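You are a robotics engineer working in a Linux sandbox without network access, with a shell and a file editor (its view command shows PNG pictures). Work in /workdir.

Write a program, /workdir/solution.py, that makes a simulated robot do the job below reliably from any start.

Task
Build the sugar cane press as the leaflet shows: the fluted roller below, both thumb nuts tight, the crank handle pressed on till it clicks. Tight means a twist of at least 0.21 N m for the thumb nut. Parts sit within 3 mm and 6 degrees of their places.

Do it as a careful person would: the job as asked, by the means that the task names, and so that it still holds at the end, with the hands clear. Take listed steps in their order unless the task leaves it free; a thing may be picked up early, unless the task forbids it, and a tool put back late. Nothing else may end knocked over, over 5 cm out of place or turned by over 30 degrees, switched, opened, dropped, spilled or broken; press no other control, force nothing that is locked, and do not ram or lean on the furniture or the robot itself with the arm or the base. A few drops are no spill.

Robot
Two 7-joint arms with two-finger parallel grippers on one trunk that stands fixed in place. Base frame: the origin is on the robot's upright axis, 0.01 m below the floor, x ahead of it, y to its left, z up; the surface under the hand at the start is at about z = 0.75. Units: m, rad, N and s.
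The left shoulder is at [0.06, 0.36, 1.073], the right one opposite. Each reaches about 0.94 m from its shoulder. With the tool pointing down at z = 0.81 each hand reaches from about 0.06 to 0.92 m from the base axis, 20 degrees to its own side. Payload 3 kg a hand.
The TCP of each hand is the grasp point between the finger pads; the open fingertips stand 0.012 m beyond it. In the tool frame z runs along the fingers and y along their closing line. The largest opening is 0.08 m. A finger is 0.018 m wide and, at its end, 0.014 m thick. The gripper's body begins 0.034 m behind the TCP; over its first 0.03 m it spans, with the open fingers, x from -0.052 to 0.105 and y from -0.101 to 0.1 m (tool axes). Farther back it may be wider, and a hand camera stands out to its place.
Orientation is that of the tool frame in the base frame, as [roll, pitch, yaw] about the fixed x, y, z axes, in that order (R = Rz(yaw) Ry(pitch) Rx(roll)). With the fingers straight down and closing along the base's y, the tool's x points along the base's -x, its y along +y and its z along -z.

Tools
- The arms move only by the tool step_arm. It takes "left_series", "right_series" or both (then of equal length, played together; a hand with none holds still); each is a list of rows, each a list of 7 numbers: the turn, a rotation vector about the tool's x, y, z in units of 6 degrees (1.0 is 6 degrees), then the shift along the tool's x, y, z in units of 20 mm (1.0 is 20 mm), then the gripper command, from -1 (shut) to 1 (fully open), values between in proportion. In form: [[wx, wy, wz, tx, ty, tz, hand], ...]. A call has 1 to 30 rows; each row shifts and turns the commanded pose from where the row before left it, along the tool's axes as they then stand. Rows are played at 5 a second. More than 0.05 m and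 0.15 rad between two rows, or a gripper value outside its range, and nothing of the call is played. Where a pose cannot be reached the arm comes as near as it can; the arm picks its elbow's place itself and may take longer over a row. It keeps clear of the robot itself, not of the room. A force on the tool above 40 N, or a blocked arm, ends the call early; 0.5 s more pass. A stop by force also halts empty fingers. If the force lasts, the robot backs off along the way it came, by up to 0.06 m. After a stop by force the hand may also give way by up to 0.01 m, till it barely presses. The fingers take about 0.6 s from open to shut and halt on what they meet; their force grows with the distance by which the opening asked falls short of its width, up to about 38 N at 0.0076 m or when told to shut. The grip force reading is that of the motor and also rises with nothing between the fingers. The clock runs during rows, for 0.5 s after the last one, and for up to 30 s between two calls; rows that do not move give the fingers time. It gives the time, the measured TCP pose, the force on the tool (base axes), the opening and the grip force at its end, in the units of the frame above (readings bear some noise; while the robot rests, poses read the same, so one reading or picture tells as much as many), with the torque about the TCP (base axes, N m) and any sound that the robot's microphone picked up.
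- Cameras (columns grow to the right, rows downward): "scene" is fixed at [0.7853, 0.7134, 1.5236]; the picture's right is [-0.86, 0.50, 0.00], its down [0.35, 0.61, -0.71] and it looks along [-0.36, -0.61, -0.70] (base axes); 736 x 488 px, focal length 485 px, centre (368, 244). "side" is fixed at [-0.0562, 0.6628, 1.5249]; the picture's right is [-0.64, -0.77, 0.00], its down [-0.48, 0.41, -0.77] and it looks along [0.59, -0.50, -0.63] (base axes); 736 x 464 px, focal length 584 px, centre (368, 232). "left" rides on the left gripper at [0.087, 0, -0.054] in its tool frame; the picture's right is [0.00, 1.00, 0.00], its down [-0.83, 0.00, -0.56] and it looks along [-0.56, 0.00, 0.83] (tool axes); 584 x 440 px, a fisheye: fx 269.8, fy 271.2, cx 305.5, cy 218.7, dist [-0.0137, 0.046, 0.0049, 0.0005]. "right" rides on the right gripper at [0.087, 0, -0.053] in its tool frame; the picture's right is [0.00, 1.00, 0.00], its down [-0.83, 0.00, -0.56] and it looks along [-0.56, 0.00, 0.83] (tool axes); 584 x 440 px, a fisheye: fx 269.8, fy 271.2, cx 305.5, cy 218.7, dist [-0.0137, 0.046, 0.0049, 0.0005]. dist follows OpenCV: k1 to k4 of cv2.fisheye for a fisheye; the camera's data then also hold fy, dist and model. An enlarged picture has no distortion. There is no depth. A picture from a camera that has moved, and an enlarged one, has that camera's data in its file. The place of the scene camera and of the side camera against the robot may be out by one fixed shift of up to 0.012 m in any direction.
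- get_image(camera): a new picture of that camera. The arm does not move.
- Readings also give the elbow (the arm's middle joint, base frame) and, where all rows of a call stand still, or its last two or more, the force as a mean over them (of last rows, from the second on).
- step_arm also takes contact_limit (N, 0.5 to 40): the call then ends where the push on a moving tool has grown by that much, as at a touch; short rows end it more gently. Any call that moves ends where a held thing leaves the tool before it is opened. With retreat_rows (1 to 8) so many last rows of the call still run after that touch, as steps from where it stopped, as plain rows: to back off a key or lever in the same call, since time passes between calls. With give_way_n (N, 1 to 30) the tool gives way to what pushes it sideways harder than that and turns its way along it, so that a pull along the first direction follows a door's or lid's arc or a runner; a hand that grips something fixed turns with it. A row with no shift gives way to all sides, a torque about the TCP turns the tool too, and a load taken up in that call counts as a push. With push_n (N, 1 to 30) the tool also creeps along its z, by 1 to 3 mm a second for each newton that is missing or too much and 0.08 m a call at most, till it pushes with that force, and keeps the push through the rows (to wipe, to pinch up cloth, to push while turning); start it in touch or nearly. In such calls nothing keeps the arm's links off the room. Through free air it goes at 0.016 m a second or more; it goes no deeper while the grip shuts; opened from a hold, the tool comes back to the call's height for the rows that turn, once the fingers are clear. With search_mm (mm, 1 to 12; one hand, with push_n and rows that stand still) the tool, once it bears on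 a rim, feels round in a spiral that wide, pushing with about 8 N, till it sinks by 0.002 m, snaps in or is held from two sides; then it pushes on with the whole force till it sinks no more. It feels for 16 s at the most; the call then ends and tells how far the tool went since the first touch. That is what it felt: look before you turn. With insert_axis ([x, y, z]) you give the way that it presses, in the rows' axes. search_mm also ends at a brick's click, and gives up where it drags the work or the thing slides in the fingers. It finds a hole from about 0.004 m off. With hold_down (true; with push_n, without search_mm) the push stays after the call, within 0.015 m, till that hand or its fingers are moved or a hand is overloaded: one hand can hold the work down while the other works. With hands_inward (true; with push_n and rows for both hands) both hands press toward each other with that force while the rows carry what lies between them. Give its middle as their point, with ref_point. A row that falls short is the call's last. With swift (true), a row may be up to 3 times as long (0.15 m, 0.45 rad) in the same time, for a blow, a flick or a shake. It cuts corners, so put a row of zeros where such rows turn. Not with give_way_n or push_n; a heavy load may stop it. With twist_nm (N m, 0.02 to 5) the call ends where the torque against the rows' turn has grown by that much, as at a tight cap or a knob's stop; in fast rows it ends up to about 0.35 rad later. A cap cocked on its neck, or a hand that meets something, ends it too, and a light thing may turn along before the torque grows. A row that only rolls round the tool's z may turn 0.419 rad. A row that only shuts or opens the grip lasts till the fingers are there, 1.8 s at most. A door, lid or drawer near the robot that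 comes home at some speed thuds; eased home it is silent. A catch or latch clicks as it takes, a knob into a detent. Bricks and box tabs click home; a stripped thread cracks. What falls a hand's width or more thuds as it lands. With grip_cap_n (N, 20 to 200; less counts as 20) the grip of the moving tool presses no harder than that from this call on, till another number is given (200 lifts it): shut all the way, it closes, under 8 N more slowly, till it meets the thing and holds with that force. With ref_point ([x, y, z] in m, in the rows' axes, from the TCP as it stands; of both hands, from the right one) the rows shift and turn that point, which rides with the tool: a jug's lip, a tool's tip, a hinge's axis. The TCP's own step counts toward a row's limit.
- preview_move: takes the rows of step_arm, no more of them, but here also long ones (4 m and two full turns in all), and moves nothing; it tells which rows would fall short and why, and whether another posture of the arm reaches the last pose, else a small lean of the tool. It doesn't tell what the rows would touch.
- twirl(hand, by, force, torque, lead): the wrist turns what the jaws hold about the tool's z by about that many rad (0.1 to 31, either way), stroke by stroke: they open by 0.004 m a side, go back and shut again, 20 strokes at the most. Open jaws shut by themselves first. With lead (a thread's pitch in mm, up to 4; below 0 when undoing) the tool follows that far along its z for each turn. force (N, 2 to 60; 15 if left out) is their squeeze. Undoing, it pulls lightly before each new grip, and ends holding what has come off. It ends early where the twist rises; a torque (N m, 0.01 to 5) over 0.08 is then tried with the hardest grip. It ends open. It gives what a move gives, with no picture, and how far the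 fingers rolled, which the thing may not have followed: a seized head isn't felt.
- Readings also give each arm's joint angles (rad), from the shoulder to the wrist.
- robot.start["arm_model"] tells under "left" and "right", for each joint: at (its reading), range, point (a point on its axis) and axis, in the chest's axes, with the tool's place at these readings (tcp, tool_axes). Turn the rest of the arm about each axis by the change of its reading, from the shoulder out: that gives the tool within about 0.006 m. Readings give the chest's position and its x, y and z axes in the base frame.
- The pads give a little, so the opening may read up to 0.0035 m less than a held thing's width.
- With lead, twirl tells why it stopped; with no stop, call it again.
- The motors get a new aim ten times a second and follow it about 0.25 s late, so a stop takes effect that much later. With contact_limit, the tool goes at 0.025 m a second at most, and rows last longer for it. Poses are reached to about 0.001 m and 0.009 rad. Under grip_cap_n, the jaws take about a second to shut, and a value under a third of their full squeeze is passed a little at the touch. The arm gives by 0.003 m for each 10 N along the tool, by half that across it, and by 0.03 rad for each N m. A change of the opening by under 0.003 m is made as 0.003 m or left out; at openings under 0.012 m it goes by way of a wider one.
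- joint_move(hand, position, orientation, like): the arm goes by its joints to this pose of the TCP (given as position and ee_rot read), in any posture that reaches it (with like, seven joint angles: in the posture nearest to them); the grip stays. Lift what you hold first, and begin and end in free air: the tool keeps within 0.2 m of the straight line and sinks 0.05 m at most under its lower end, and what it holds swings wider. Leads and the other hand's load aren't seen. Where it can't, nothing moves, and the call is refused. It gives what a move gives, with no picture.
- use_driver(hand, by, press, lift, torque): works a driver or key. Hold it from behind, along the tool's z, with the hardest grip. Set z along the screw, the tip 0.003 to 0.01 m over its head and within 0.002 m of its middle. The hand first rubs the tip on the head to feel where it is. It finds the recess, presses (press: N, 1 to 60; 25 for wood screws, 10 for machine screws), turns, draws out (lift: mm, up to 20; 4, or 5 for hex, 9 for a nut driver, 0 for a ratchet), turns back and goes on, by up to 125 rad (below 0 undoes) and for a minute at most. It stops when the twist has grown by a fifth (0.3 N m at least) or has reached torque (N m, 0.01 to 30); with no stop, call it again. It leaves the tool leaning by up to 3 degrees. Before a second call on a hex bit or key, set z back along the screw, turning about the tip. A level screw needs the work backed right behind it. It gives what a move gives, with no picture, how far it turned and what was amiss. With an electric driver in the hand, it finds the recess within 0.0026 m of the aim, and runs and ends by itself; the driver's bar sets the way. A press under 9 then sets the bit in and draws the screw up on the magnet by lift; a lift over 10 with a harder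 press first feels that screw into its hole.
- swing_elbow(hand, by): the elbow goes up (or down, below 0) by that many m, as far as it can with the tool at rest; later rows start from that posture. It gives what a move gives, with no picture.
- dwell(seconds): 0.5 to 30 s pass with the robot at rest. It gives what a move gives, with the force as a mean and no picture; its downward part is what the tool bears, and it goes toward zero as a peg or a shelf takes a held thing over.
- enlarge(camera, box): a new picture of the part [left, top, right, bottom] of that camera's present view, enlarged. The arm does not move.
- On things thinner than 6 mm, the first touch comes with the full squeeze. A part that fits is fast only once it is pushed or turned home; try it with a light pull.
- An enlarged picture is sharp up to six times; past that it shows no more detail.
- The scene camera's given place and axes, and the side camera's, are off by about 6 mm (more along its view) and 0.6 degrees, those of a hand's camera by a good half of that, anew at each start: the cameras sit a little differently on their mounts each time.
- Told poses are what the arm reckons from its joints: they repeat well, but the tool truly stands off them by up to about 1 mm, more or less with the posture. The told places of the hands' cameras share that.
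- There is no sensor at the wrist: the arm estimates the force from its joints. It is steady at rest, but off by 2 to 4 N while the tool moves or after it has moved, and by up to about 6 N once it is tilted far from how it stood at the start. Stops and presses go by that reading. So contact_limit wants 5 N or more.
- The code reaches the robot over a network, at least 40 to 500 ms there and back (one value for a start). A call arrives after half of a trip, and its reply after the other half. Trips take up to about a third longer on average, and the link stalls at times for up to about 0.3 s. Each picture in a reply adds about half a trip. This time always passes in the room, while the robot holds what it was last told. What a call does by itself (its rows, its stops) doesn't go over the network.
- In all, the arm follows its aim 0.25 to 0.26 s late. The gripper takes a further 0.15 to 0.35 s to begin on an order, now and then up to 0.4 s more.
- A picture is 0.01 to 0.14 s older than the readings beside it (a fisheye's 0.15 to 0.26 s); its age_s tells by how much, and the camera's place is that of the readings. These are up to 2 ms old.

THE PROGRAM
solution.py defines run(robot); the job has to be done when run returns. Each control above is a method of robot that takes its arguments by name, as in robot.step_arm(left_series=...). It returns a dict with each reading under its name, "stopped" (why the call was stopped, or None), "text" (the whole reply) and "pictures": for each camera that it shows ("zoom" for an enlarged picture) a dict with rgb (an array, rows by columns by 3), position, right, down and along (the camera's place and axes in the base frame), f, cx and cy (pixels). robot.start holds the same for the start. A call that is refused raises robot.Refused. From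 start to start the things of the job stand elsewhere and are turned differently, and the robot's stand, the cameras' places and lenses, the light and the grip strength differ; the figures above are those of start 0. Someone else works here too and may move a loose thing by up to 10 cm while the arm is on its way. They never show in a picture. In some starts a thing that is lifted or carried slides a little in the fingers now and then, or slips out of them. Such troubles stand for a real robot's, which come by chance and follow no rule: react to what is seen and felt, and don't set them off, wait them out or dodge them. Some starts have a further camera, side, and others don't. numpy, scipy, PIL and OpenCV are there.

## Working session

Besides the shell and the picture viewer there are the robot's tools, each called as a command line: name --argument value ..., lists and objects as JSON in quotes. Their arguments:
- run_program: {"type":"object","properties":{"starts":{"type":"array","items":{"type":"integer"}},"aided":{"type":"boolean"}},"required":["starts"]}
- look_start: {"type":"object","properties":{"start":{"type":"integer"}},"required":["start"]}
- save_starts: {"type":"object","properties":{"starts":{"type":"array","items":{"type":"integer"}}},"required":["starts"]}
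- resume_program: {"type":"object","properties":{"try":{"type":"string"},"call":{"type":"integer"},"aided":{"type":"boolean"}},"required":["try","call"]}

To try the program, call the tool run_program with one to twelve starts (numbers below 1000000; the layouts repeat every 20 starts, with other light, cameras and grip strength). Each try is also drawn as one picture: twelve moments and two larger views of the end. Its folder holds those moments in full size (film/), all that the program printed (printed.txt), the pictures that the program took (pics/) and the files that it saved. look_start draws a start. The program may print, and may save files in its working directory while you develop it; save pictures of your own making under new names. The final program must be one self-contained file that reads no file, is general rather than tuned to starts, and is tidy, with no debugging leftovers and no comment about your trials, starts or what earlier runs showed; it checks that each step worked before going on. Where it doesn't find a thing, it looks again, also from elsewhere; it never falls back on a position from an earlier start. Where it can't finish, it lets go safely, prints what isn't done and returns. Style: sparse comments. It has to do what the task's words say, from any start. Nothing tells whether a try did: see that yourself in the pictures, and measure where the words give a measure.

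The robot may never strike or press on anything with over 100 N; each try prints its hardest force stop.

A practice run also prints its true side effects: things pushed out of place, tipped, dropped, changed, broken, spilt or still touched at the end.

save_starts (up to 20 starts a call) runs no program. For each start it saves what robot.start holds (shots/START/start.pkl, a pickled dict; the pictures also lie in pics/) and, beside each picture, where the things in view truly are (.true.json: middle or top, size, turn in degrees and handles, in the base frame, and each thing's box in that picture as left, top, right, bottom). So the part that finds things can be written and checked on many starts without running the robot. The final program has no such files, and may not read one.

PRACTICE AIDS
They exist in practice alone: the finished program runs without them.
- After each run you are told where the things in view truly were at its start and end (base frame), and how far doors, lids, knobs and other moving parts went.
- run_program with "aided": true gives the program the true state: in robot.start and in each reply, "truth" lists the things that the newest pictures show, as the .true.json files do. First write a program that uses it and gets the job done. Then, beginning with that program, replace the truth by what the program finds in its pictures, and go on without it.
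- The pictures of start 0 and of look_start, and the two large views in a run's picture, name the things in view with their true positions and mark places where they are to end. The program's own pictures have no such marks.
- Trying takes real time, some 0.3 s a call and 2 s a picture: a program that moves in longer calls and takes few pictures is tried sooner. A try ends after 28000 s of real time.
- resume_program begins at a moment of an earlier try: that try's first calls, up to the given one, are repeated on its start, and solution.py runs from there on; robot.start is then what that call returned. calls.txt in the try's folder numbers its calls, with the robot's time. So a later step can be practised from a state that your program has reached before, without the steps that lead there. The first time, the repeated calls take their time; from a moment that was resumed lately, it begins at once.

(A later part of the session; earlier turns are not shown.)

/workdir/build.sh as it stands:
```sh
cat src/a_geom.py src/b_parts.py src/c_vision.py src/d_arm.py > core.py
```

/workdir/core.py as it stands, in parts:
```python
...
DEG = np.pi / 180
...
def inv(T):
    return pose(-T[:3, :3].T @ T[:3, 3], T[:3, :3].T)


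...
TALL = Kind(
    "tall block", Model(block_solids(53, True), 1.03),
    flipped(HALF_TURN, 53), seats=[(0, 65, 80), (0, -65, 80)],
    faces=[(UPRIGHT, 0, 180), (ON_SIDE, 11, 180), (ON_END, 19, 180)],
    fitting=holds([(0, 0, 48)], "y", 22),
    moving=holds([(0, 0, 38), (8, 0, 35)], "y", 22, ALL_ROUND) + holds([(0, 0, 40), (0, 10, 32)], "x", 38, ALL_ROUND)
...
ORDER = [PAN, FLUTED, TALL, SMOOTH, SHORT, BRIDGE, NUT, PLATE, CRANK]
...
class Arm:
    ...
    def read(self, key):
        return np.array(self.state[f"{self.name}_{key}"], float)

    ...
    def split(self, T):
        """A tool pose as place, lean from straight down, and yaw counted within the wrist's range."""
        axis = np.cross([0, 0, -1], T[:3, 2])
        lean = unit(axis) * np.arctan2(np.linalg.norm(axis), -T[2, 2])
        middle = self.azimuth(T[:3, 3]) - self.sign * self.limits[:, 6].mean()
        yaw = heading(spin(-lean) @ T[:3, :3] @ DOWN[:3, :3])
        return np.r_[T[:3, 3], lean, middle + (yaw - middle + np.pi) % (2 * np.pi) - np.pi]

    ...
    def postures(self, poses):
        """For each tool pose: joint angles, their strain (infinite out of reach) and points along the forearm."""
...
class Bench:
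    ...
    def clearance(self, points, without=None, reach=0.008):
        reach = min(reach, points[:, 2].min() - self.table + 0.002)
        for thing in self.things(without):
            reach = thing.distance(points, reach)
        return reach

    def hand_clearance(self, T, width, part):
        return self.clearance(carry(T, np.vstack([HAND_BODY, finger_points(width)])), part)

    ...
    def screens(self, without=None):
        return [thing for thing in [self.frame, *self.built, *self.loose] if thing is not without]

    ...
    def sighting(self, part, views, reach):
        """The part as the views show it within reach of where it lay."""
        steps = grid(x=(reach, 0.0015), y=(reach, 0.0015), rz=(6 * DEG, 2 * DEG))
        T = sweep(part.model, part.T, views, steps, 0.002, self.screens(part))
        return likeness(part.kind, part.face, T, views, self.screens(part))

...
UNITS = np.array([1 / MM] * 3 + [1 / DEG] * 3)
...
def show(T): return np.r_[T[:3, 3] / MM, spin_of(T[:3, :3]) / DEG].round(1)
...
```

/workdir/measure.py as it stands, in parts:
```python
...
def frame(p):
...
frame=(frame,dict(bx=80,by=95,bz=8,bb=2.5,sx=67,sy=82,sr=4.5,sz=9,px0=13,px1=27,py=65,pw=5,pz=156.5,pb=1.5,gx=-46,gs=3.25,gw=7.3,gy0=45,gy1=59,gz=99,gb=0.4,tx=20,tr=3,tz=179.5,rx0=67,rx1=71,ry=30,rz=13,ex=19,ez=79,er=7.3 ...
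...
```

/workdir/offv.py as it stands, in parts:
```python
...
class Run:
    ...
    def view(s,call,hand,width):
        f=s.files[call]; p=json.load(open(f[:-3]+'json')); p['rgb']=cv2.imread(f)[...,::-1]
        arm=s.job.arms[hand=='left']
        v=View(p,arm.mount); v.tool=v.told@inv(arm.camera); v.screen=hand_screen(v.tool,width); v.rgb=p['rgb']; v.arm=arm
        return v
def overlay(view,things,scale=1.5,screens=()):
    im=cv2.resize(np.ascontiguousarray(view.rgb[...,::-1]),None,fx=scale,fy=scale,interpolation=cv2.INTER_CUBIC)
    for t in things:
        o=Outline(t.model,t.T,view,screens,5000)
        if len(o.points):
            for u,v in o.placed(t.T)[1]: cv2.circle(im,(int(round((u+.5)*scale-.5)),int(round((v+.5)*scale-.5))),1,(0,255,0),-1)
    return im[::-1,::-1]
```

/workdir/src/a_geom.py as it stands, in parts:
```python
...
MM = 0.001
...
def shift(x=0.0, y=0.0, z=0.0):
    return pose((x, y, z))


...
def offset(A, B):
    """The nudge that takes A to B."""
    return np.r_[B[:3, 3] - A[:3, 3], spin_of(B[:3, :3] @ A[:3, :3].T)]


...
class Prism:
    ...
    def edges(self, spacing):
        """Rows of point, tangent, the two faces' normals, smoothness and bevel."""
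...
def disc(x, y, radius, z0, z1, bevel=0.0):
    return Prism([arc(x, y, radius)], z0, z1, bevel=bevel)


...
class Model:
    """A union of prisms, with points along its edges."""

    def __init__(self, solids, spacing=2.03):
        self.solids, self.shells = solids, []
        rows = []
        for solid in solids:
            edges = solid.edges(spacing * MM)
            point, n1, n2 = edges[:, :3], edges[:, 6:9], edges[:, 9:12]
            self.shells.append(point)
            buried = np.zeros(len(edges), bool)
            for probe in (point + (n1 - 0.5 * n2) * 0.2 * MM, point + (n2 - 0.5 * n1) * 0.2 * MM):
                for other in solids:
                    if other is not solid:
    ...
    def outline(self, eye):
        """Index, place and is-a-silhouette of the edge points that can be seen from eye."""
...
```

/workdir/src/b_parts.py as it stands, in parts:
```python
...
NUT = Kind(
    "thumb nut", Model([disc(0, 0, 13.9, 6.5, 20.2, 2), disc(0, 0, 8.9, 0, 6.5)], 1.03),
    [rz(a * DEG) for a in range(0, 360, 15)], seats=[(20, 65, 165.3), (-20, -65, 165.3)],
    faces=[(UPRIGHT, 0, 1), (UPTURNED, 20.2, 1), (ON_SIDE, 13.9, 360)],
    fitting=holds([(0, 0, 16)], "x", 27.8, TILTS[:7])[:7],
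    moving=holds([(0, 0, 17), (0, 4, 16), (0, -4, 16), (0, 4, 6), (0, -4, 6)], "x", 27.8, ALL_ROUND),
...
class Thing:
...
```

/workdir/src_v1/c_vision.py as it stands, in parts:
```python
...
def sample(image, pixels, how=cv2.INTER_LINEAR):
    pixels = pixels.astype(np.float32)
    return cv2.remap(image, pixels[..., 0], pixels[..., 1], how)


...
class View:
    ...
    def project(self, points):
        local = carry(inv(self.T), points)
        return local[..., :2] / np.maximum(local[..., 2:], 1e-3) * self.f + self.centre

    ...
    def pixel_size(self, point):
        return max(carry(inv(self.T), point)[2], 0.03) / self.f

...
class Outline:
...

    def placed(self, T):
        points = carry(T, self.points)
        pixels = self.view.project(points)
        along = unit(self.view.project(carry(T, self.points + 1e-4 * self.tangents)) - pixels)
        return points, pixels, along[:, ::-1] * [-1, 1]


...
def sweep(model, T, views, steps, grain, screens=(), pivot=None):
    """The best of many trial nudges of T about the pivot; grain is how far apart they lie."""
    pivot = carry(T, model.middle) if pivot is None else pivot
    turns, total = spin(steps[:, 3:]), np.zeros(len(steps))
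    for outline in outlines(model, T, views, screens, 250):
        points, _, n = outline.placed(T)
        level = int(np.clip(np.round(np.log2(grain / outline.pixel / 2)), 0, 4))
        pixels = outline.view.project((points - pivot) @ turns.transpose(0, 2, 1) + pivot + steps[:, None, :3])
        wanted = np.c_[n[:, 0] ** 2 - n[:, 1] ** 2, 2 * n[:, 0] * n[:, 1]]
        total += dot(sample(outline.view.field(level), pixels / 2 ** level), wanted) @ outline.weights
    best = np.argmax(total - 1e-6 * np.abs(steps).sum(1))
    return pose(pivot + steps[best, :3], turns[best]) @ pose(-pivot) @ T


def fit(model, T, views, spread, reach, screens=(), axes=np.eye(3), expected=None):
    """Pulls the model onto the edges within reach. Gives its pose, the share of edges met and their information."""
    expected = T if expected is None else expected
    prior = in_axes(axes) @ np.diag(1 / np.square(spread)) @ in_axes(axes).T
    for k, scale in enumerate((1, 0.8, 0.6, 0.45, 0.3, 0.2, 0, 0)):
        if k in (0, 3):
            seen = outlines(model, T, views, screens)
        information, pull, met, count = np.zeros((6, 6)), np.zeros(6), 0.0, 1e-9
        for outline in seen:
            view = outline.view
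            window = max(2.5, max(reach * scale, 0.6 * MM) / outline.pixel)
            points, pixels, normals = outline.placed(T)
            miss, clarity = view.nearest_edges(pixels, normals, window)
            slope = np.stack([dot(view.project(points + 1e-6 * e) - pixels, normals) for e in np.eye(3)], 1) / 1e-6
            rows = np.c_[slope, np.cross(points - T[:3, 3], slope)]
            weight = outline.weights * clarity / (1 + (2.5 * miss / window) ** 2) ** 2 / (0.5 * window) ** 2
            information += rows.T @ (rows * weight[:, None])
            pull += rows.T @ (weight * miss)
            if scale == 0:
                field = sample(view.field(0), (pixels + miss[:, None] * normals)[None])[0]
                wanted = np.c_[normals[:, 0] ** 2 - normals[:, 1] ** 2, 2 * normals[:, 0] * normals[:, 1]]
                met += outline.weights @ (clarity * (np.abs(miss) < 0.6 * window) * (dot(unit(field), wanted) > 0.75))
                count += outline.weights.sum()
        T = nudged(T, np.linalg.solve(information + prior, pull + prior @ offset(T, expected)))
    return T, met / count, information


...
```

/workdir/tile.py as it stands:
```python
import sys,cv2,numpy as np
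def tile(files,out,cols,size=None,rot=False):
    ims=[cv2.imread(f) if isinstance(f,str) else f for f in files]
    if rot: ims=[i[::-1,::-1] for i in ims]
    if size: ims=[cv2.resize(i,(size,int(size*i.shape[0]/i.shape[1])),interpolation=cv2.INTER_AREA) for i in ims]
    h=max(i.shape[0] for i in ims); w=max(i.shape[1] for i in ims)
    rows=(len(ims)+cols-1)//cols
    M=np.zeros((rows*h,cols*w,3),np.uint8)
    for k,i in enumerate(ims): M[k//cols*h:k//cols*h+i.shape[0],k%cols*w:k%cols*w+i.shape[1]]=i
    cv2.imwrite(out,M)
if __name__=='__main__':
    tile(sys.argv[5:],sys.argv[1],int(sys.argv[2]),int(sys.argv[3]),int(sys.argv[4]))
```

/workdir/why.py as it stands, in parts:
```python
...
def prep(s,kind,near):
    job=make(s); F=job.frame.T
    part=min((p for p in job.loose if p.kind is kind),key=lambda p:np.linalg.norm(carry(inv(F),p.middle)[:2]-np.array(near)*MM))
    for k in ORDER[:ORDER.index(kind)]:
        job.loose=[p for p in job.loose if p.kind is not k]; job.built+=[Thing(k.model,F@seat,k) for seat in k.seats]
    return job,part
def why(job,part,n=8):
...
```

```bash
cd /workdir && python3 - <<'E'
import re
p='src/a_geom.py'; s=open(p).read()
s=s.replace('''    """A union of prisms, with points along its edges."""

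    def __init__(self, solids, spacing=2.03):
        self.solids, self.shells = solids, []
''','''    """A union of prisms, with points along its edges; the true edges may stray from these by rough (mm)."""

    def __init__(self, solids, spacing=2.03, rough=0.3):
        self.solids, self.shells, self.rough = solids, [], rough * MM
''')
open(p,'w').write(s)
p='src/b_parts.py'; s=open(p).read()
s=s.replace("disc(0, 0, 8.9, 0, 6.5)], 1.03)","disc(0, 0, 8.9, 0, 6.5)], 1.03, rough=0.65)")
open(p,'w').write(s)
p='src/c_vision.py'; s=open(p).read()
s=s.replace("max(reach * scale, 0.6 * MM) / outline.pixel)","max(reach * scale, 2 * model.rough) / outline.pixel)")
s=s.replace('''                field = sample(view.field(0), (pixels + miss[:, None] * normals)[None])[0]
''','''                level = outline.level(model.rough)
                field = sample(view.field(level), (pixels + miss[:, None] * normals)[None] / 2 ** level)[0]
''')
s=s.replace('''        level = int(np.clip(np.round(np.log2(grain / outline.pixel / 2)), 0, 4))
''','''        level = outline.level(grain / 2)
''')
s=s.replace('''    def placed(self, T):''','''    def level(self, size):
        """How often the picture has to be halved for pixels of this size."""
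        return int(np.clip(np.round(np.log2(size / self.pixel)), 0, 4))

    def placed(self, T):''')
open(p,'w').write(s)
E
python3 mk.py 12; cat > t6.py <<'E'
from offv import *
for name,step,calls in (('020_start104',8,(291,293,331,341,353)),('020_start108',8,(296,358,394,404,406,444,507,569))):
    R=Run(name,step); job=R.job
    for c in calls:
        v=R.view(c,'right',0.08)
        p=min((p for p in job.loose if p.kind is NUT),key=lambda p:np.linalg.norm(v.project(p.middle)-v.size/2))
        s=job.sighting(p,[v],0.009)
        false=[round(job.sighting(Thing(p.model,shift(*d)@p.T,NUT,0,0),[v],0.003).score,2) for d in ((0.012,0),(0,0.012),(-0.012,0),(0,-0.014))]
        print(c,round(s.score,2),(offset(p.T,s.T)*UNITS)[:3],round(v.pixel_size(p.middle)/MM,2),false)
E
python3 t6.py; sed -n '/STEP 1 /,/STEP 2 /p;/STEP 5 /,/STEP 6 /p' runs/020_start108/log.txt | grep -v found | cut -c1-160;  sed -n '1,/STEP 0 /p' runs/020_start105/log.txt | cut -c1-160;  sed -n '/STEP 6 /,/STEP 7 /p' runs/020_start105/log.txt | cut -c1-160
```

```text
291 0.92 [ 0.23  0.98 -0.09] 0.11 [np.float64(0.0), np.float64(0.3), np.float64(0.0), np.float64(0.0)]
293 0.93 [ 0.27  0.8  -0.16] 0.11 [np.float64(0.99), np.float64(0.06), np.float64(0.01), np.float64(0.0)]
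331 0.96 [ 0.26  0.43 -0.06] 0.12 [np.float64(0.99), np.float64(0.0), np.float64(0.08), np.float64(0.0)]
341 0.95 [ 0.39  0.3  -0.06] 0.12 [np.float64(0.8), np.float64(0.0), np.float64(0.05), np.float64(0.0)]
353 0.97 [ 0.51  0.42 -0.1 ] 0.11 [np.float64(0.28), np.float64(0.0), np.float64(0.0), np.float64(0.0)]
296 0.84 [-0.11  0.6  -0.12] 0.11 [np.float64(0.0), np.float64(0.1), np.float64(0.0), np.float64(0.04)]
358 0.84 [ 0.02  0.78 -0.14] 0.11 [np.float64(0.97), np.float64(0.01), np.float64(0.14), np.float64(0.0)]
394 0.87 [-0.21  0.73 -0.04] 0.11 [np.float64(1.0), np.float64(0.0), np.float64(0.23), np.float64(0.0)]
404 0.87 [ 0.03  0.47 -0.29] 0.11 [np.float64(0.0), np.float64(1.0), np.float64(0.0), np.float64(0.17)]
406 0.83 [ 0.14  0.47 -0.32] 0.1 [np.float64(0.09), np.float64(0.0), np.float64(0.26), np.float64(0.02)]
444 0.9 [0.45 0.18 0.02] 0.11 [np.float64(0.29), np.float64(0.29), np.float64(0.15), np.float64(0.0)]
507 0.65 [ 0.55  0.13 -0.19] 0.11 [np.float64(0.14), np.float64(0.0), np.float64(0.21), np.float64(0.0)]
569 0.68 [ 0.49  0.02 -0.18] 0.11 [np.float64(0.15), np.float64(0.0), np.float64(0.2), np.float64(0.0)]
  81 STEP 1 fluted roller 155.1 115
  81   plan right face None cost 0.29 width 0.0474 [ 591. -407.  781.    0.    0.    0.  117.] [ 591. -121.  830.    0.    0.    0.   93.]
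  85   sighted 0.65 [0.06 0.25 0.03 0.   0.   0.07]
  87   sighted 0.47 [ 0.16 -0.13  0.29 -0.02 -0.01 -0.17]
  87 SETBACK the fluted roller isn't where it was seen
  94   plan right face None cost 0.40 width 0.0474 [ 591. -407.  780.    0.    0.    0.  117.] [ 591. -121.  830.    0.    0.    0.   93.]
  97   sighted 0.6 [-0.37  0.89  0.43 -0.05 -0.03  0.43]
  99   sighted 0.52 [ 0.35 -1.04 -0.33  0.   -0.    0.1 ]
 103   gripped [-0.19  0.25  1.25 -0.13  0.04 -0.26] width 47.4 35.8
 104   carry 26 [53, 55, 53, 40, 48, 172, 220, 220, 220]
 108   in hand 0.85 [-0.13  0.01 -0.96 -0.02  0.32  0.1 ]  0.64 [-0.83 -0.53  0.4   0.    0.26  0.37]
 108   frame 0.88 [ 0.15  0.29  0.36  0.09  0.02 -0.04]
 113   in hand 0.87 [ 0.51 -0.29 -0.42 -0.01 -0.03 -0.04]  0.63 [-1.81 -0.13  2.52  0.04  0.11  0.09]
 113   frame 0.87 [ 0.28  0.37  0.65  0.05  0.03 -0.02]
 115   settled [-0.  -0.5 17.7  0.1  0.2 -0.2] [-2.1 -1.  -6.1]
 116   lowered [-0.  -0.3  1.2 -0.1  0.1 -0. ] [-1.8  0.  -6.6] wanted 0
 120   seated 0.75 [ 0.2  0.7  0.  -0.1 -0.  -0.1] high 0.75 [ 0.1  0.1  1.4 -0.6 -0.   0. ]
 120 STEP 2 tall block 246.7 181
 193 STEP 5 short block 407.6 311
 193   plan left face None cost 0.36 width 0.022 [708. 270. 775.   0.  -0.   0. -42.] [587. -48. 908.   0.  -0.   0.   3.]
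 197   sighted 0.91 [-0.66  0.01 -0.08 -0.01  0.01  0.17]
 199   sighted 0.94 [-0.36  0.13 -0.45  0.    0.   -0.  ]
 203   gripped [-0.32  0.23 -0.04 -0.    0.16 -0.2 ] width 0.0 24.8
 205 SETBACK the short block isn't where it was seen
 212   plan left face None cost 0.78 width 0.022 [762.  88. 775. -22.   0.   0.  89.] [587. -48. 908.  -1.  22.   0.   3.]
 215   sighted 0.92 [-1.3   1.26 -0.18  0.01 -0.03  0.  ]
 217   sighted 0.95 [ 0.22 -0.   -0.26  0.   -0.01 -0.01]
 221   gripped [ 0.34  0.43 -0.54 -0.13 -0.14  0.08] width 21.6 35.9
 222   carry 24 [59, 58, 40, 62, 62, 162, 208, 219]
 225   in hand 0.89 [ 0.47 -0.4  -0.23 -0.04  0.05 -0.19]  0.89 [ 0.47 -0.4  -0.23 -0.04  0.05 -0.19]
 225   frame 0.9 [ 0.59  0.24 -0.38  0.06  0.    0.02]
 228   in hand 0.88 [-0.53  0.24  0.05 -0.01 -0.04  0.03]  0.88 [-0.61  0.24  0.02 -0.   -0.51  0.04]
 228   frame 0.9 [ 0.81  0.39 -0.45  0.07 -0.02  0.01]
 231   settled [-0.   0.2 28.9 -0.2  0.1 -0.1] [-0.2 -1.5 -0.9]
 232   lowered [-0.1 -0.2 15.5 -0.2  0.1 -0.1] [-1.  -1.8  1.3] wanted 15
 236   seated 0.94 [-0.3  0.1 -0.  -0.  -0.  -1. ] high 0.9 [-0.1  0.  -0.4 -0.1 -0.1 -0.6]
 236 STEP 6 short block 498.8 378
  16 calibrated right [495.9 -48.9 744.3   0.2   0.4  -3.3] [-0.55  1.18 -4.11 -5.04  1.63  3.28]
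  29   straighten right [ 0.56 -0.85 -0.42  2.36 -0.31  1.58  0.26] [-0.08 -0.49  1.34]
  30           -> [-0.09 -0.75 -0.    2.38  0.    1.51 -0.09] [-0.09 -0.35  1.36]
  42 calibrated left [499.  -48.3 744.3   0.2   0.   -3.1] [ 0.62 -4.37 12.52  2.31 -5.36 -3.76]
  54   found juice pan 0 [477.8 407.4 744.7   0.1  -0.  122.6] 0.9 1
  54   found thumb nut 0 [ 597.3 -366.8  743.8   -0.     0.    -2.2] 0.88 2
  54   found feed plate 0 [672.4 338.8 750.3   0.1  -0.3  36.7] 0.8 1
  54   found crank handle 0 [ 291.4 -357.2  756.2    0.     0.     1.4] 0.71 1
  54   found smooth roller 0 [ 533.5 -277.6  775.4   -0.     0.     1.1] 0.65 1
  54   found short block 0 [555.2 207.9 745.2  -0.   -0.   45.6] 0.65 2
  54   found fluted roller 0 [ 449.3 -279.1  775.8    0.    -0.     1.3] 0.63 1
  54   found thumb nut 0 [ 346.6 -262.4  744.3   -0.    -0.     4.7] 0.62 1
  54   found top bridge 0 [366.5 -62.1 744.   -0.   -0.1 178.9] 0.61 1
  54   found tall block 0 [476.9 100.9 744.3   0.   -0.   65.9] 0.6 2
  54   found tall block 0 [376.8 203.1 744.4   0.    0.   58.3] 0.53 1
  54   found juice pan 0 [ 734.1 -332.7  744.4    0.     0.   175.2] 0.52 0
  54 STEP 0 juice pan 81.5 64
 207 STEP 6 short block 395.1 305
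 207 SETBACK no short block is in sight
 214   found top bridge 0 [363.3 -62.  745.7   0.1   0.   -1.4] 0.9 1
 214   found thumb nut 0 [ 597.3 -366.8  743.8   -0.     0.    -2.2] 0.88 2
 214   found feed plate 0 [672.4 338.8 750.3   0.1  -0.3  36.7] 0.8 1
 214   found crank handle 0 [ 291.4 -357.2  756.2    0.     0.     1.4] 0.71 1
 214   found short block 0 [614.3  34.1 744.7  -0.   -0.   97.8] 0.64 1
 214   found thumb nut 0 [ 346.6 -262.4  744.3   -0.    -0.     4.7] 0.62 1
 214   found short block 1 [ 451.6 -269.7  755.6    1.7 -126.5 -126.5] 0.55 0
 214   plan right face 0 cost 2.74 width 0.038 [614.  34. 765.  -2.  18.   0.   8.] [513. 211. 764. -18.   1.   0.  87.]
 217   sighted 0.92 [ 1.3  -0.89  0.15 -0.01  0.07  0.22]
 219   sighted 0.95 [ 0.18 -0.3  -0.09  0.    0.06 -0.04]
 223   gripped [-0.69  0.24  0.26 -0.   -0.24  0.04] width 37.7 27.9
 224   carry 24 [34, 78, 41, 41, 35, 34, 34, 34]
 226   in hand 0.87 [-0.22  0.54 -0.31 -0.03  0.1  -0.05]  0.87 [-0.25  0.54 -0.29 -0.03  0.09 -0.05]
 227   put down [ 0.67 -0.07  0.15  0.02  0.05 -0.48]
 229   plan right face None cost 0.36 width 0.022 [513. 211. 770.  -0.  -0.  -0.  -3.] [ 495. -113.  903.   -0.   -0.   -0.   -3.]
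 232   sighted 0.88 [ 0.99  0.04  0.15 -0.03  0.02 -0.46]
 234   sighted 0.92 [ 0.7  -0.37 -0.01 -0.    0.01 -0.06]
 238   gripped [-0.26 -0.52 -0.55  0.24  0.07  0.07] width 21.5 27.4
 239   carry 36 [39, 39, 39, 39, 39, 39, 39, 126, 139, 196, 206, 219]
 243   in hand 0.86 [-0.18  0.59 -0.51  0.07 -0.25  0.03]  0.86 [-0.22  0.59 -0.49  0.07 -0.3   0.04]
 243   frame 0.85 [ 1.24 -0.2   0.64  0.05 -0.05 -0.05]
 247   in hand 0.84 [-0.48 -0.11  0.16  0.03 -0.03  0.02]  0.82 [-0.85 -0.13  0.36  0.02 -0.71  0.06]
 247   frame 0.84 [ 1.59 -0.4   0.28  0.03 -0.05 -0.07]
 249   settled [-0.4  0.  28.5 -0.  -0.   0.1] [ 1.   1.2 -0.5]
 250   lowered [-0.1  0.2 13.9 -0.  -0.1 -0. ] [ 1.3 -1.2  0.4] wanted 13
 254   seated 0.86 [ 0.4  0.3  0.  -0.  -0.   0.3] high 0.88 [ 0.1  0.2  0.4 -0.3 -0.   0.1]
 254 STEP 7 top bridge 491.4 388
```

```bash
cd /workdir && cat > t7.py <<'E'
from offv import *
import collections
steps=[(k,s) for k in ORDER for s in k.seats]; out=collections.defaultdict(list)
for name in sys.argv[1:]:
    n=None
    for l in open('runs/'+name+'/log.txt'):
        w=l.split()
        if len(w)<2: continue
        if w[1]=='STEP': n=int(w[2]); R=Run(name,n); job=R.job; moved=False
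        if w[1]=='plan': hand=w[2]
        if w[1]=='gripped': moved=True
        if w[1]=='sighted' and not moved:
            v=R.view(int(w[0]),hand,0.08); P=[p for p in job.loose if p.kind is steps[n][0]]
            if not P: continue
            p=min(P,key=lambda p:np.linalg.norm(v.project(p.middle)-v.size/2))
            s=job.sighting(p,[v],0.009); out[p.kind.name].append('%s>%.2f'%(w[2],s.score))
            if s.score<0.62: cv2.imwrite('/tmp/low_%s_%s.png'%(name[-3:],w[0]),overlay(v,[s],1.5,job.screens(p)))
for k,v in out.items(): print(k,*v)
E
rm -f /tmp/low_*; python3 t7.py 020_start104 020_start105 020_start108 020_start112; ls /tmp/low_*
```

```text
juice pan 0.93>0.93 0.95>0.93 0.92>0.93 0.83>0.83 0.9>0.90 0.87>0.92 0.74>0.74 0.73>0.64
fluted roller 0.78>0.78 0.73>0.72 0.6>0.60 0.66>0.66 0.65>0.65 0.47>0.47 0.6>0.62 0.52>0.51 0.75>0.75 0.65>0.67
tall block 0.9>0.89 0.94>0.93 0.95>0.91 0.92>0.89 0.82>0.81 0.91>0.90 0.75>0.74 0.83>0.82 0.89>0.87 0.94>0.91 0.88>0.86 0.89>0.86 0.91>0.89 0.94>0.92 0.89>0.87 0.94>0.92
smooth roller 0.86>0.86 0.85>0.82 0.73>0.73 0.69>0.62 0.69>0.69 0.74>0.74 0.83>0.83 0.8>0.80
short block 0.86>0.83 0.91>0.89 0.91>0.89 0.95>0.93 0.89>0.86 0.94>0.91 0.91>0.88 0.94>0.92 0.88>0.87 0.96>0.92 0.89>0.87 0.94>0.92 0.91>0.87 0.93>0.91
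top bridge 0.93>0.93 0.92>0.94 0.89>0.89 0.95>0.95 0.87>0.87 0.97>0.97 0.8>0.80 0.88>0.93
thumb nut 0.51>0.92 0.58>0.93 0.39>0.96 0.41>0.95 0.49>0.97 0.36>0.97 0.39>0.96 0.39>0.97 0.4>0.96 0.56>0.87 0.68>0.87 0.46>0.85 0.5>0.88 0.47>0.86 0.45>0.89 0.51>0.91 0.51>0.86 0.47>0.84 0.4>0.84 0.46>0.87 0.66>0.87 0.76>0.83 0.44>0.90 0.33>0.70 0.38>0.74 0.33>0.84 0.72>0.88 0.81>0.88 0.44>0.87 0.73>0.83 0.82>0.86
feed plate 0.82>0.82 0.81>0.81 0.9>0.90 0.94>0.94
crank handle 0.72>0.72 0.7>0.69 0.81>0.81 0.84>0.83
/tmp/low_105_83.png
/tmp/low_108_87.png
/tmp/low_108_97.png
/tmp/low_108_99.png
```

```bash
cd /workdir && python3 tile.py /tmp/a.png 2 780 0 /tmp/low_105_83.png /tmp/low_108_87.png
```

```text
(no output)
```

View /tmp/a.png

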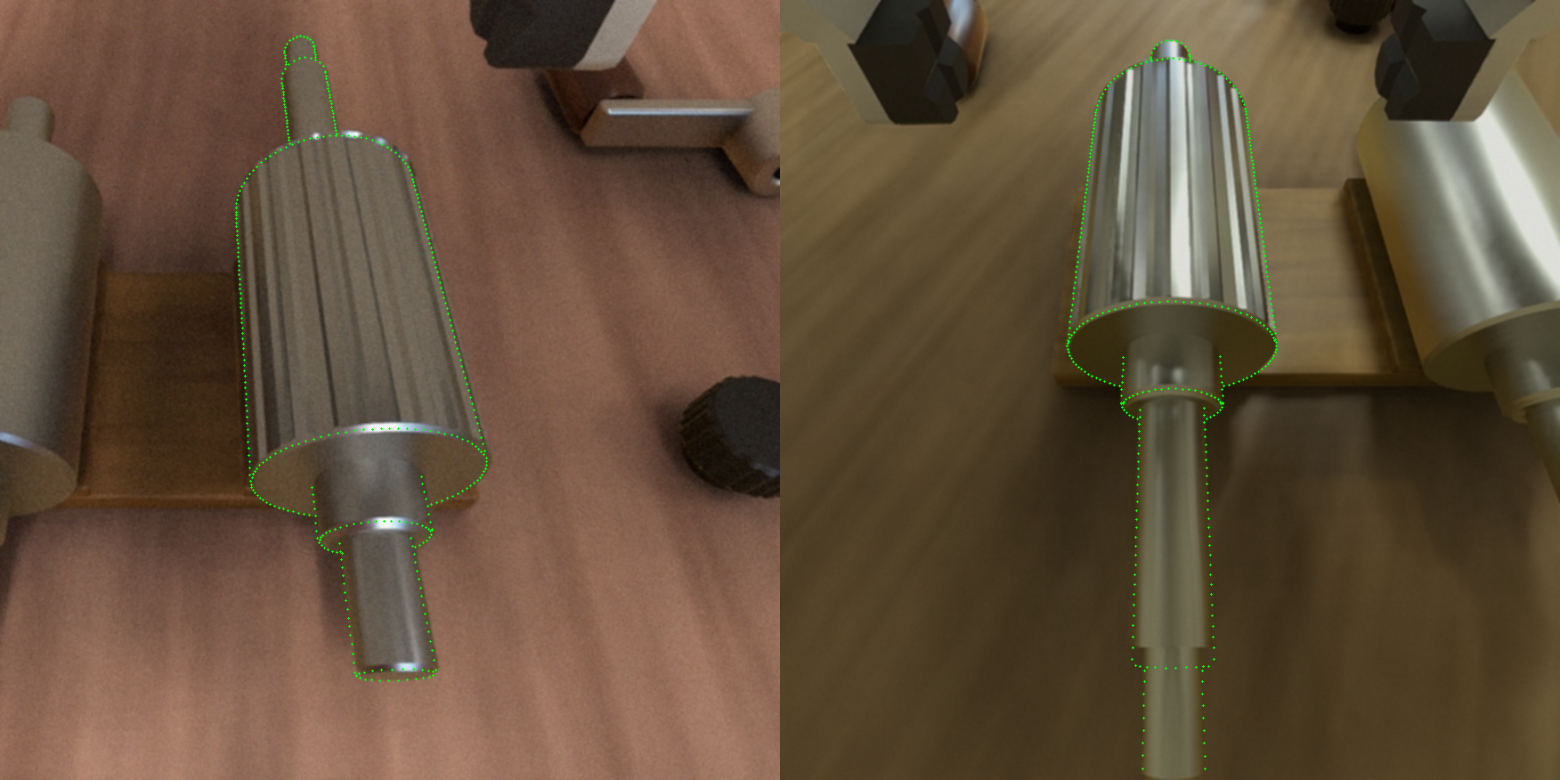

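```bash
cd /workdir && cat > t8.py <<'E'
from why import *
job,part=prep(16,TALL,(140,32)); print(show(job.frame.T),show(part.T),show(job.fixed[1].T))
for p in job.loose: print(p.kind.name,show(inv(job.frame.T)@p.T))
why(job,part,5)
kind=TALL
P=[(h,part.T@S@h.G) for h in kind.moving+kind.fitting for S in kind.symmetries]
P=[(h,T) for h,T in P if T[2,2]<-0.55 and abs(T[2,1])<0.55]
for arm in job.arms:
    ang,strain,fore=arm.postures([T for h,T in P])
    for (h,T),a,s,f in zip(P,ang,strain,fore):
        c=job.hand_clearance(T,h.loose,part)
        if np.isfinite(s) and c>-0.003: print(arm.name,h.width,(arm.split(T)*np.r_[UNITS,1/DEG]).round(),round(s,2),round(c/MM,1),[round(job.clearance(x[None],reach=0.09)/MM) for x in f],a)
E
python3 t8.py
```

```text
[ 723.7 -164.5  736.4    0.     0.     1.8] [ 865.9 -123.9  736.8    0.    -0.    -4.8] [1027.2 -269.   736.4    0.     0.     3.8]
thumb nut [-174.7   -1.4    0.2   -0.     0.     1.3]
thumb nut [-216.6 -220.3   -0.1    0.     0.    -3.1]
top bridge [134.5 198.   -0.6  -0.   -0.   66.2]
feed plate [-31.  282.3   5.7   0.   -0.1  11.1]
tall block [-174.6  115.7    1.1   -0.    -0.1  103. ]
smooth roller [ 132.7 -262.5   31.5    0.    -0.    13.2]
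tall block [143.4  36.1   0.5   0.   -0.   -6.6]
short block [-148.  -121.9    0.3    0.     0.    15.4]
crank handle [-143.2 -204.4   11.8    0.     0.   -19.8]
short block [-139.6  298.2   -0.2    0.     0.    63.2]
  any 20.0 FRAME [inf, inf] 0.022 [2.0, 18.0, 0.0, -5.0] [0.0, 0.0, 38.0]
  any 20.0 FRAME [inf, inf] 0.022 [-1.0, -18.0, -0.0, 175.0] [0.0, 0.0, 38.0]
  any 20.0 FRAME [inf, inf] 0.022 [-1.0, -18.0, -0.0, 175.0] [0.0, 0.0, 38.0]
  any 20.0 FRAME [inf, inf] 0.022 [2.0, 18.0, 0.0, -5.0] [0.0, 0.0, 38.0]
right 0.022 [ 866. -124.  775.   -1.  -18.   -0.  175.] 0.0 8.0 [69, 49, 41, 45, 70, 90, 90, 90, 90, 90] [ 0.31  1.29 -0.02  0.83 -0.15  0.73 -2.65]
right 0.022 [ 866. -124.  775.   -3.  -36.   -0.  175.] 0.69 -2.0 [43, 61, 50, 42, 85, 90, 90, 90, 90, 90] [ 0.34  1.19 -0.1   1.13 -0.55  0.27 -2.23]
right 0.022 [ 866. -124.  752.   -1.  -18.   -0.   -5.] 0.09 -1.4 [61, 40, 24, 26, 53, 90, 90, 90, 90, 90] [ 0.31  1.37 -0.02  0.75 -0.15  0.73  0.49]
right 0.022 [ 866. -124.  752.   -1.  -18.   -0.  175.] 0.09 3.3 [61, 40, 24, 26, 53, 90, 90, 90, 90, 90] [ 0.31  1.37 -0.02  0.76 -0.15  0.73 -2.65]
right 0.022 [ 866. -124.  752.   -3.  -36.   -0.  175.] 0.71 -2.0 [40, 50, 37, 26, 71, 90, 90, 90, 90, 90] [ 0.34  1.26 -0.11  1.08 -0.55  0.26 -2.23]
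right 0.022 [ 866. -124.  775.   -1.  -18.   -0.   -5.] 0.0 -1.4 [69, 49, 41, 45, 70, 90, 90, 90, 90, 90] [ 0.31  1.3  -0.02  0.83 -0.15  0.73  0.49]
right 0.022 [ 866. -124.  775.   -1.  -18.   -0.  175.] 0.0 8.0 [69, 49, 41, 45, 70, 90, 90, 90, 90, 90] [ 0.31  1.29 -0.02  0.83 -0.15  0.73 -2.65]
right 0.022 [ 866. -124.  775.   -3.  -36.   -0.  175.] 0.69 -2.0 [43, 61, 50, 42, 85, 90, 90, 90, 90, 90] [ 0.34  1.19 -0.1   1.13 -0.55  0.27 -2.23]
right 0.022 [ 866. -124.  752.   -1.  -18.   -0.   -5.] 0.09 -1.4 [61, 40, 24, 26, 53, 90, 90, 90, 90, 90] [ 0.31  1.37 -0.02  0.75 -0.15  0.73  0.49]
right 0.022 [ 866. -124.  752.   -1.  -18.   -0.  175.] 0.09 3.3 [61, 40, 24, 26, 53, 90, 90, 90, 90, 90] [ 0.31  1.37 -0.02  0.76 -0.15  0.73 -2.65]
right 0.022 [ 866. -124.  752.   -3.  -36.   -0.  175.] 0.71 -2.0 [40, 50, 37, 26, 71, 90, 90, 90, 90, 90] [ 0.34  1.26 -0.11  1.08 -0.55  0.26 -2.23]
right 0.022 [ 866. -124.  775.   -1.  -18.   -0.   -5.] 0.0 -1.4 [69, 49, 41, 45, 70, 90, 90, 90, 90, 90] [ 0.31  1.3  -0.02  0.83 -0.15  0.73  0.49]
right 0.022 [ 858. -123.  772.   -1.  -18.   -0.  175.] 0.0 8.0 [70, 52, 44, 43, 74, 90, 90, 90, 90, 90] [ 0.31  1.25 -0.02  0.92 -0.16  0.68 -2.64]
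right 0.022 [ 858. -123.  772.   -3.  -36.   -0.  175.] 0.76 -2.1 [43, 63, 56, 45, 90, 90, 90, 90, 90, 90] [ 0.35  1.17 -0.11  1.18 -0.58  0.25 -2.19]
right 0.022 [ 874. -125.  755.   -1.  -18.   -0.  175.] 0.98 6.3 [60, 35, 26, 29, 47, 86, 90, 90, 90, 90] [ 0.3   1.47 -0.02  0.56 -0.14  0.82 -2.67]
right 0.022 [ 874. -125.  755.   -3.  -36.   -0.  175.] 0.63 -1.9 [42, 48, 36, 21, 65, 90, 90, 90, 90, 90] [ 0.33  1.28 -0.1   1.03 -0.52  0.29 -2.27]
right 0.022 [ 874. -125.  772.   -3.  -36.   -0.   -5.] 0.62 -1.9 [44, 58, 43, 36, 76, 90, 90, 90, 90, 90] [ 0.33  1.23 -0.1   1.07 -0.52  0.29  0.87]
right 0.022 [ 874. -125.  772.   -1.  -18.   -0.   -5.] 0.31 5.1 [66, 43, 33, 43, 61, 90, 90, 90, 90, 90] [ 0.3   1.38 -0.02  0.68 -0.14  0.8   0.47]
right 0.022 [ 874. -125.  772.   -1.  -18.   -0.  175.] 0.3 8.0 [66, 43, 33, 43, 61, 90, 90, 90, 90, 90] [ 0.3   1.38 -0.02  0.68 -0.14  0.79 -2.67]
right 0.022 [ 874. -125.  772.   -3.  -36.   -0.  175.] 0.62 -1.9 [44, 58, 43, 36, 76, 90, 90, 90, 90, 90] [ 0.33  1.23 -0.1   1.07 -0.52  0.29 -2.27]
right 0.022 [ 874. -125.  755.   -1.  -18.   -0.   -5.] 1.03 0.3 [60, 35, 25, 29, 47, 86, 90, 90, 90, 90] [ 0.3   1.47 -0.02  0.56 -0.14  0.83  0.47]
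right 0.022 [ 858. -123.  755.   -1.  -18.   -0.  175.] 0.0 6.3 [64, 43, 27, 28, 62, 90, 90, 90, 90, 90] [ 0.31  1.3  -0.02  0.88 -0.16  0.68 -2.64]
right 0.022 [ 858. -123.  755.   -3.  -36.   -0.  175.] 0.78 -2.1 [39, 58, 43, 35, 80, 90, 90, 90, 90, 90] [ 0.35  1.22 -0.12  1.14 -0.58  0.24 -2.19]
right 0.022 [ 866. -124.  791.   -3.  -32.   -0.   -5.] 0.42 -1.9 [54, 59, 41, 41, 85, 90, 90, 90, 90, 90] [ 0.33  1.16 -0.07  1.13 -0.43  0.36  0.77]
right 0.022 [ 866. -124.  791.   -2.  -28.   -0.   -5.] 0.15 -1.9 [62, 58, 40, 38, 82, 90, 90, 90, 90, 90] [ 0.32  1.17 -0.04  1.09 -0.33  0.45  0.66]
right 0.022 [ 866. -124.  791.   -2.  -24.   -0.   -5.] 0.0 -1.7 [71, 62, 46, 43, 81, 90, 90, 90, 90, 90] [ 0.31  1.19 -0.03  1.02 -0.25  0.55  0.58]
right 0.022 [ 866. -124.  791.   -2.  -20.   -0.   -5.] 0.0 -1.6 [77, 59, 52, 54, 83, 90, 90, 90, 90, 90] [ 0.31  1.23 -0.02  0.93 -0.18  0.67  0.51]
right 0.022 [ 866. -124.  791.   -1.  -16.   -0.   -5.] 0.03 -1.3 [79, 60, 53, 60, 85, 90, 90, 90, 90, 90] [ 0.31  1.28 -0.01  0.8  -0.13  0.81  0.46]
right 0.022 [ 866. -124.  791.   -1.  -16.   -0.  175.] 0.02 8.0 [79, 60, 53, 60, 85, 90, 90, 90, 90, 90] [ 0.31  1.28 -0.01  0.8  -0.13  0.81 -2.68]
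right 0.022 [ 866. -124.  791.   -2.  -20.   -0.  175.] 0.0 8.0 [77, 59, 52, 54, 83, 90, 90, 90, 90, 90] [ 0.31  1.23 -0.02  0.93 -0.18  0.67 -2.63]
right 0.022 [ 866. -124.  791.   -2.  -24.   -0.  175.] 0.0 8.0 [71, 62, 46, 43, 81, 90, 90, 90, 90, 90] [ 0.31  1.19 -0.03  1.02 -0.25  0.55 -2.56]
right 0.022 [ 866. -124.  791.   -2.  -28.   -0.  175.] 0.15 7.5 [62, 58, 40, 38, 82, 90, 90, 90, 90, 90] [ 0.32  1.17 -0.04  1.09 -0.33  0.45 -2.48]
right 0.022 [ 866. -124.  791.   -3.  -32.   -0.  175.] 0.42 0.3 [54, 59, 41, 41, 85, 90, 90, 90, 90, 90] [ 0.33  1.16 -0.07  1.14 -0.43  0.36 -2.37]
right 0.022 [ 866. -124.  791.   -3.  -36.   -0.  175.] 0.66 -2.0 [45, 64, 50, 51, 90, 90, 90, 90, 90, 90] [ 0.34  1.15 -0.1   1.17 -0.56  0.28 -2.24]
right 0.022 [ 866. -124.  791.   -3.  -40.   -0.  175.] 0.87 -1.9 [38, 56, 63, 52, 90, 90, 90, 90, 90, 90] [ 0.36  1.16 -0.15  1.18 -0.69  0.21 -2.08]
right 0.022 [ 866. -124.  791.   -3.  -32.   -0.   -5.] 0.42 -1.9 [54, 59, 41, 41, 85, 90, 90, 90, 90, 90] [ 0.33  1.16 -0.07  1.13 -0.43  0.36  0.77]
right 0.022 [ 866. -124.  791.   -2.  -28.   -0.   -5.] 0.15 -1.9 [62, 58, 40, 38, 82, 90, 90, 90, 90, 90] [ 0.32  1.17 -0.04  1.09 -0.33  0.45  0.66]
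right 0.022 [ 866. -124.  791.   -2.  -24.   -0.   -5.] 0.0 -1.7 [71, 62, 46, 43, 81, 90, 90, 90, 90, 90] [ 0.31  1.19 -0.03  1.02 -0.25  0.55  0.58]
right 0.022 [ 866. -124.  791.   -2.  -20.   -0.   -5.] 0.0 -1.6 [77, 59, 52, 54, 83, 90, 90, 90, 90, 90] [ 0.31  1.23 -0.02  0.93 -0.18  0.67  0.51]
right 0.022 [ 866. -124.  791.   -1.  -16.   -0.   -5.] 0.03 -1.3 [79, 60, 53, 60, 85, 90, 90, 90, 90, 90] [ 0.31  1.28 -0.01  0.8  -0.13  0.81  0.46]
right 0.022 [ 866. -124.  791.   -1.  -16.   -0.  175.] 0.02 8.0 [79, 60, 53, 60, 85, 90, 90, 90, 90, 90] [ 0.31  1.28 -0.01  0.8  -0.13  0.81 -2.68]
right 0.022 [ 866. -124.  791.   -2.  -20.   -0.  175.] 0.0 8.0 [77, 59, 52, 54, 83, 90, 90, 90, 90, 90] [ 0.31  1.23 -0.02  0.93 -0.18  0.67 -2.63]
right 0.022 [ 866. -124.  791.   -2.  -24.   -0.  175.] 0.0 8.0 [71, 62, 46, 43, 81, 90, 90, 90, 90, 90] [ 0.31  1.19 -0.03  1.02 -0.25  0.55 -2.56]
right 0.022 [ 866. -124.  791.   -2.  -28.   -0.  175.] 0.15 7.5 [62, 58, 40, 38, 82, 90, 90, 90, 90, 90] [ 0.32  1.17 -0.04  1.09 -0.33  0.45 -2.48]
right 0.022 [ 866. -124.  791.   -3.  -32.   -0.  175.] 0.42 0.3 [54, 59, 41, 41, 85, 90, 90, 90, 90, 90] [ 0.33  1.16 -0.07  1.14 -0.43  0.36 -2.37]
right 0.022 [ 866. -124.  791.   -3.  -36.   -0.  175.] 0.66 -2.0 [45, 64, 50, 51, 90, 90, 90, 90, 90, 90] [ 0.34  1.15 -0.1   1.17 -0.56  0.28 -2.24]
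right 0.022 [ 866. -124.  791.   -3.  -40.   -0.  175.] 0.87 -1.9 [38, 56, 63, 52, 90, 90, 90, 90, 90, 90] [ 0.36  1.16 -0.15  1.18 -0.69  0.21 -2.08]
right 0.022 [ 866. -124.  785.   -1.  -14.   -0.  175.] 0.32 8.0 [76, 57, 49, 57, 81, 90, 90, 90, 90, 90] [ 0.3   1.35 -0.01  0.67 -0.1   0.89 -2.7 ]
right 0.022 [ 866. -124.  785.   -1.  -14.   -0.   -5.] 0.33 -0.3 [76, 57, 49, 57, 81, 90, 90, 90, 90, 90] [ 0.3   1.35 -0.01  0.67 -0.1   0.89  0.44]
right 0.022 [ 866. -124.  785.   -2.  -22.   -0.  175.] 0.0 8.0 [72, 57, 45, 43, 77, 90, 90, 90, 90, 90] [ 0.31  1.22 -0.02  0.97 -0.21  0.61 -2.6 ]
right 0.022 [ 866. -124.  785.   -2.  -22.   -0.   -5.] 0.0 -1.7 [72, 57, 45, 43, 77, 90, 90, 90, 90, 90] [ 0.31  1.22 -0.02  0.97 -0.21  0.61  0.55]
right 0.022 [ 866. -124.  785.   -2.  -30.   -0.  175.] 0.3 -0.0 [56, 54, 36, 37, 81, 90, 90, 90, 90, 90] [ 0.32  1.18 -0.05  1.1  -0.38  0.4  -2.43]
right 0.022 [ 866. -124.  785.   -2.  -30.   -0.   -5.] 0.3 -1.9 [56, 54, 36, 37, 81, 90, 90, 90, 90, 90] [ 0.32  1.18 -0.05  1.1  -0.38  0.4   0.71]
right 0.022 [ 866. -124.  785.   -3.  -38.   -0.  175.] 0.78 -2.4 [40, 60, 56, 48, 90, 90, 90, 90, 90, 90] [ 0.35  1.17 -0.12  1.16 -0.62  0.24 -2.16]
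right 0.022 [ 866. -124.  785.   -1.  -14.   -0.  175.] 0.32 8.0 [76, 57, 49, 57, 81, 90, 90, 90, 90, 90] [ 0.3   1.35 -0.01  0.67 -0.1   0.89 -2.7 ]
right 0.022 [ 866. -124.  785.   -1.  -14.   -0.   -5.] 0.33 -0.3 [76, 57, 49, 57, 81, 90, 90, 90, 90, 90] [ 0.3   1.35 -0.01  0.67 -0.1   0.89  0.44]
right 0.022 [ 866. -124.  785.   -2.  -22.   -0.  175.] 0.0 8.0 [72, 57, 45, 43, 77, 90, 90, 90, 90, 90] [ 0.31  1.22 -0.02  0.97 -0.21  0.61 -2.6 ]
right 0.022 [ 866. -124.  785.   -2.  -22.   -0.   -5.] 0.0 -1.7 [72, 57, 45, 43, 77, 90, 90, 90, 90, 90] [ 0.31  1.22 -0.02  0.97 -0.21  0.61  0.55]
right 0.022 [ 866. -124.  785.   -2.  -30.   -0.  175.] 0.3 -0.0 [56, 54, 36, 37, 81, 90, 90, 90, 90, 90] [ 0.32  1.18 -0.05  1.1  -0.38  0.4  -2.43]
right 0.022 [ 866. -124.  785.   -2.  -30.   -0.   -5.] 0.3 -1.9 [56, 54, 36, 37, 81, 90, 90, 90, 90, 90] [ 0.32  1.18 -0.05  1.1  -0.38  0.4   0.71]
right 0.022 [ 866. -124.  785.   -3.  -38.   -0.  175.] 0.78 -2.4 [40, 60, 56, 48, 90, 90, 90, 90, 90, 90] [ 0.35  1.17 -0.12  1.16 -0.62  0.24 -2.16]
```

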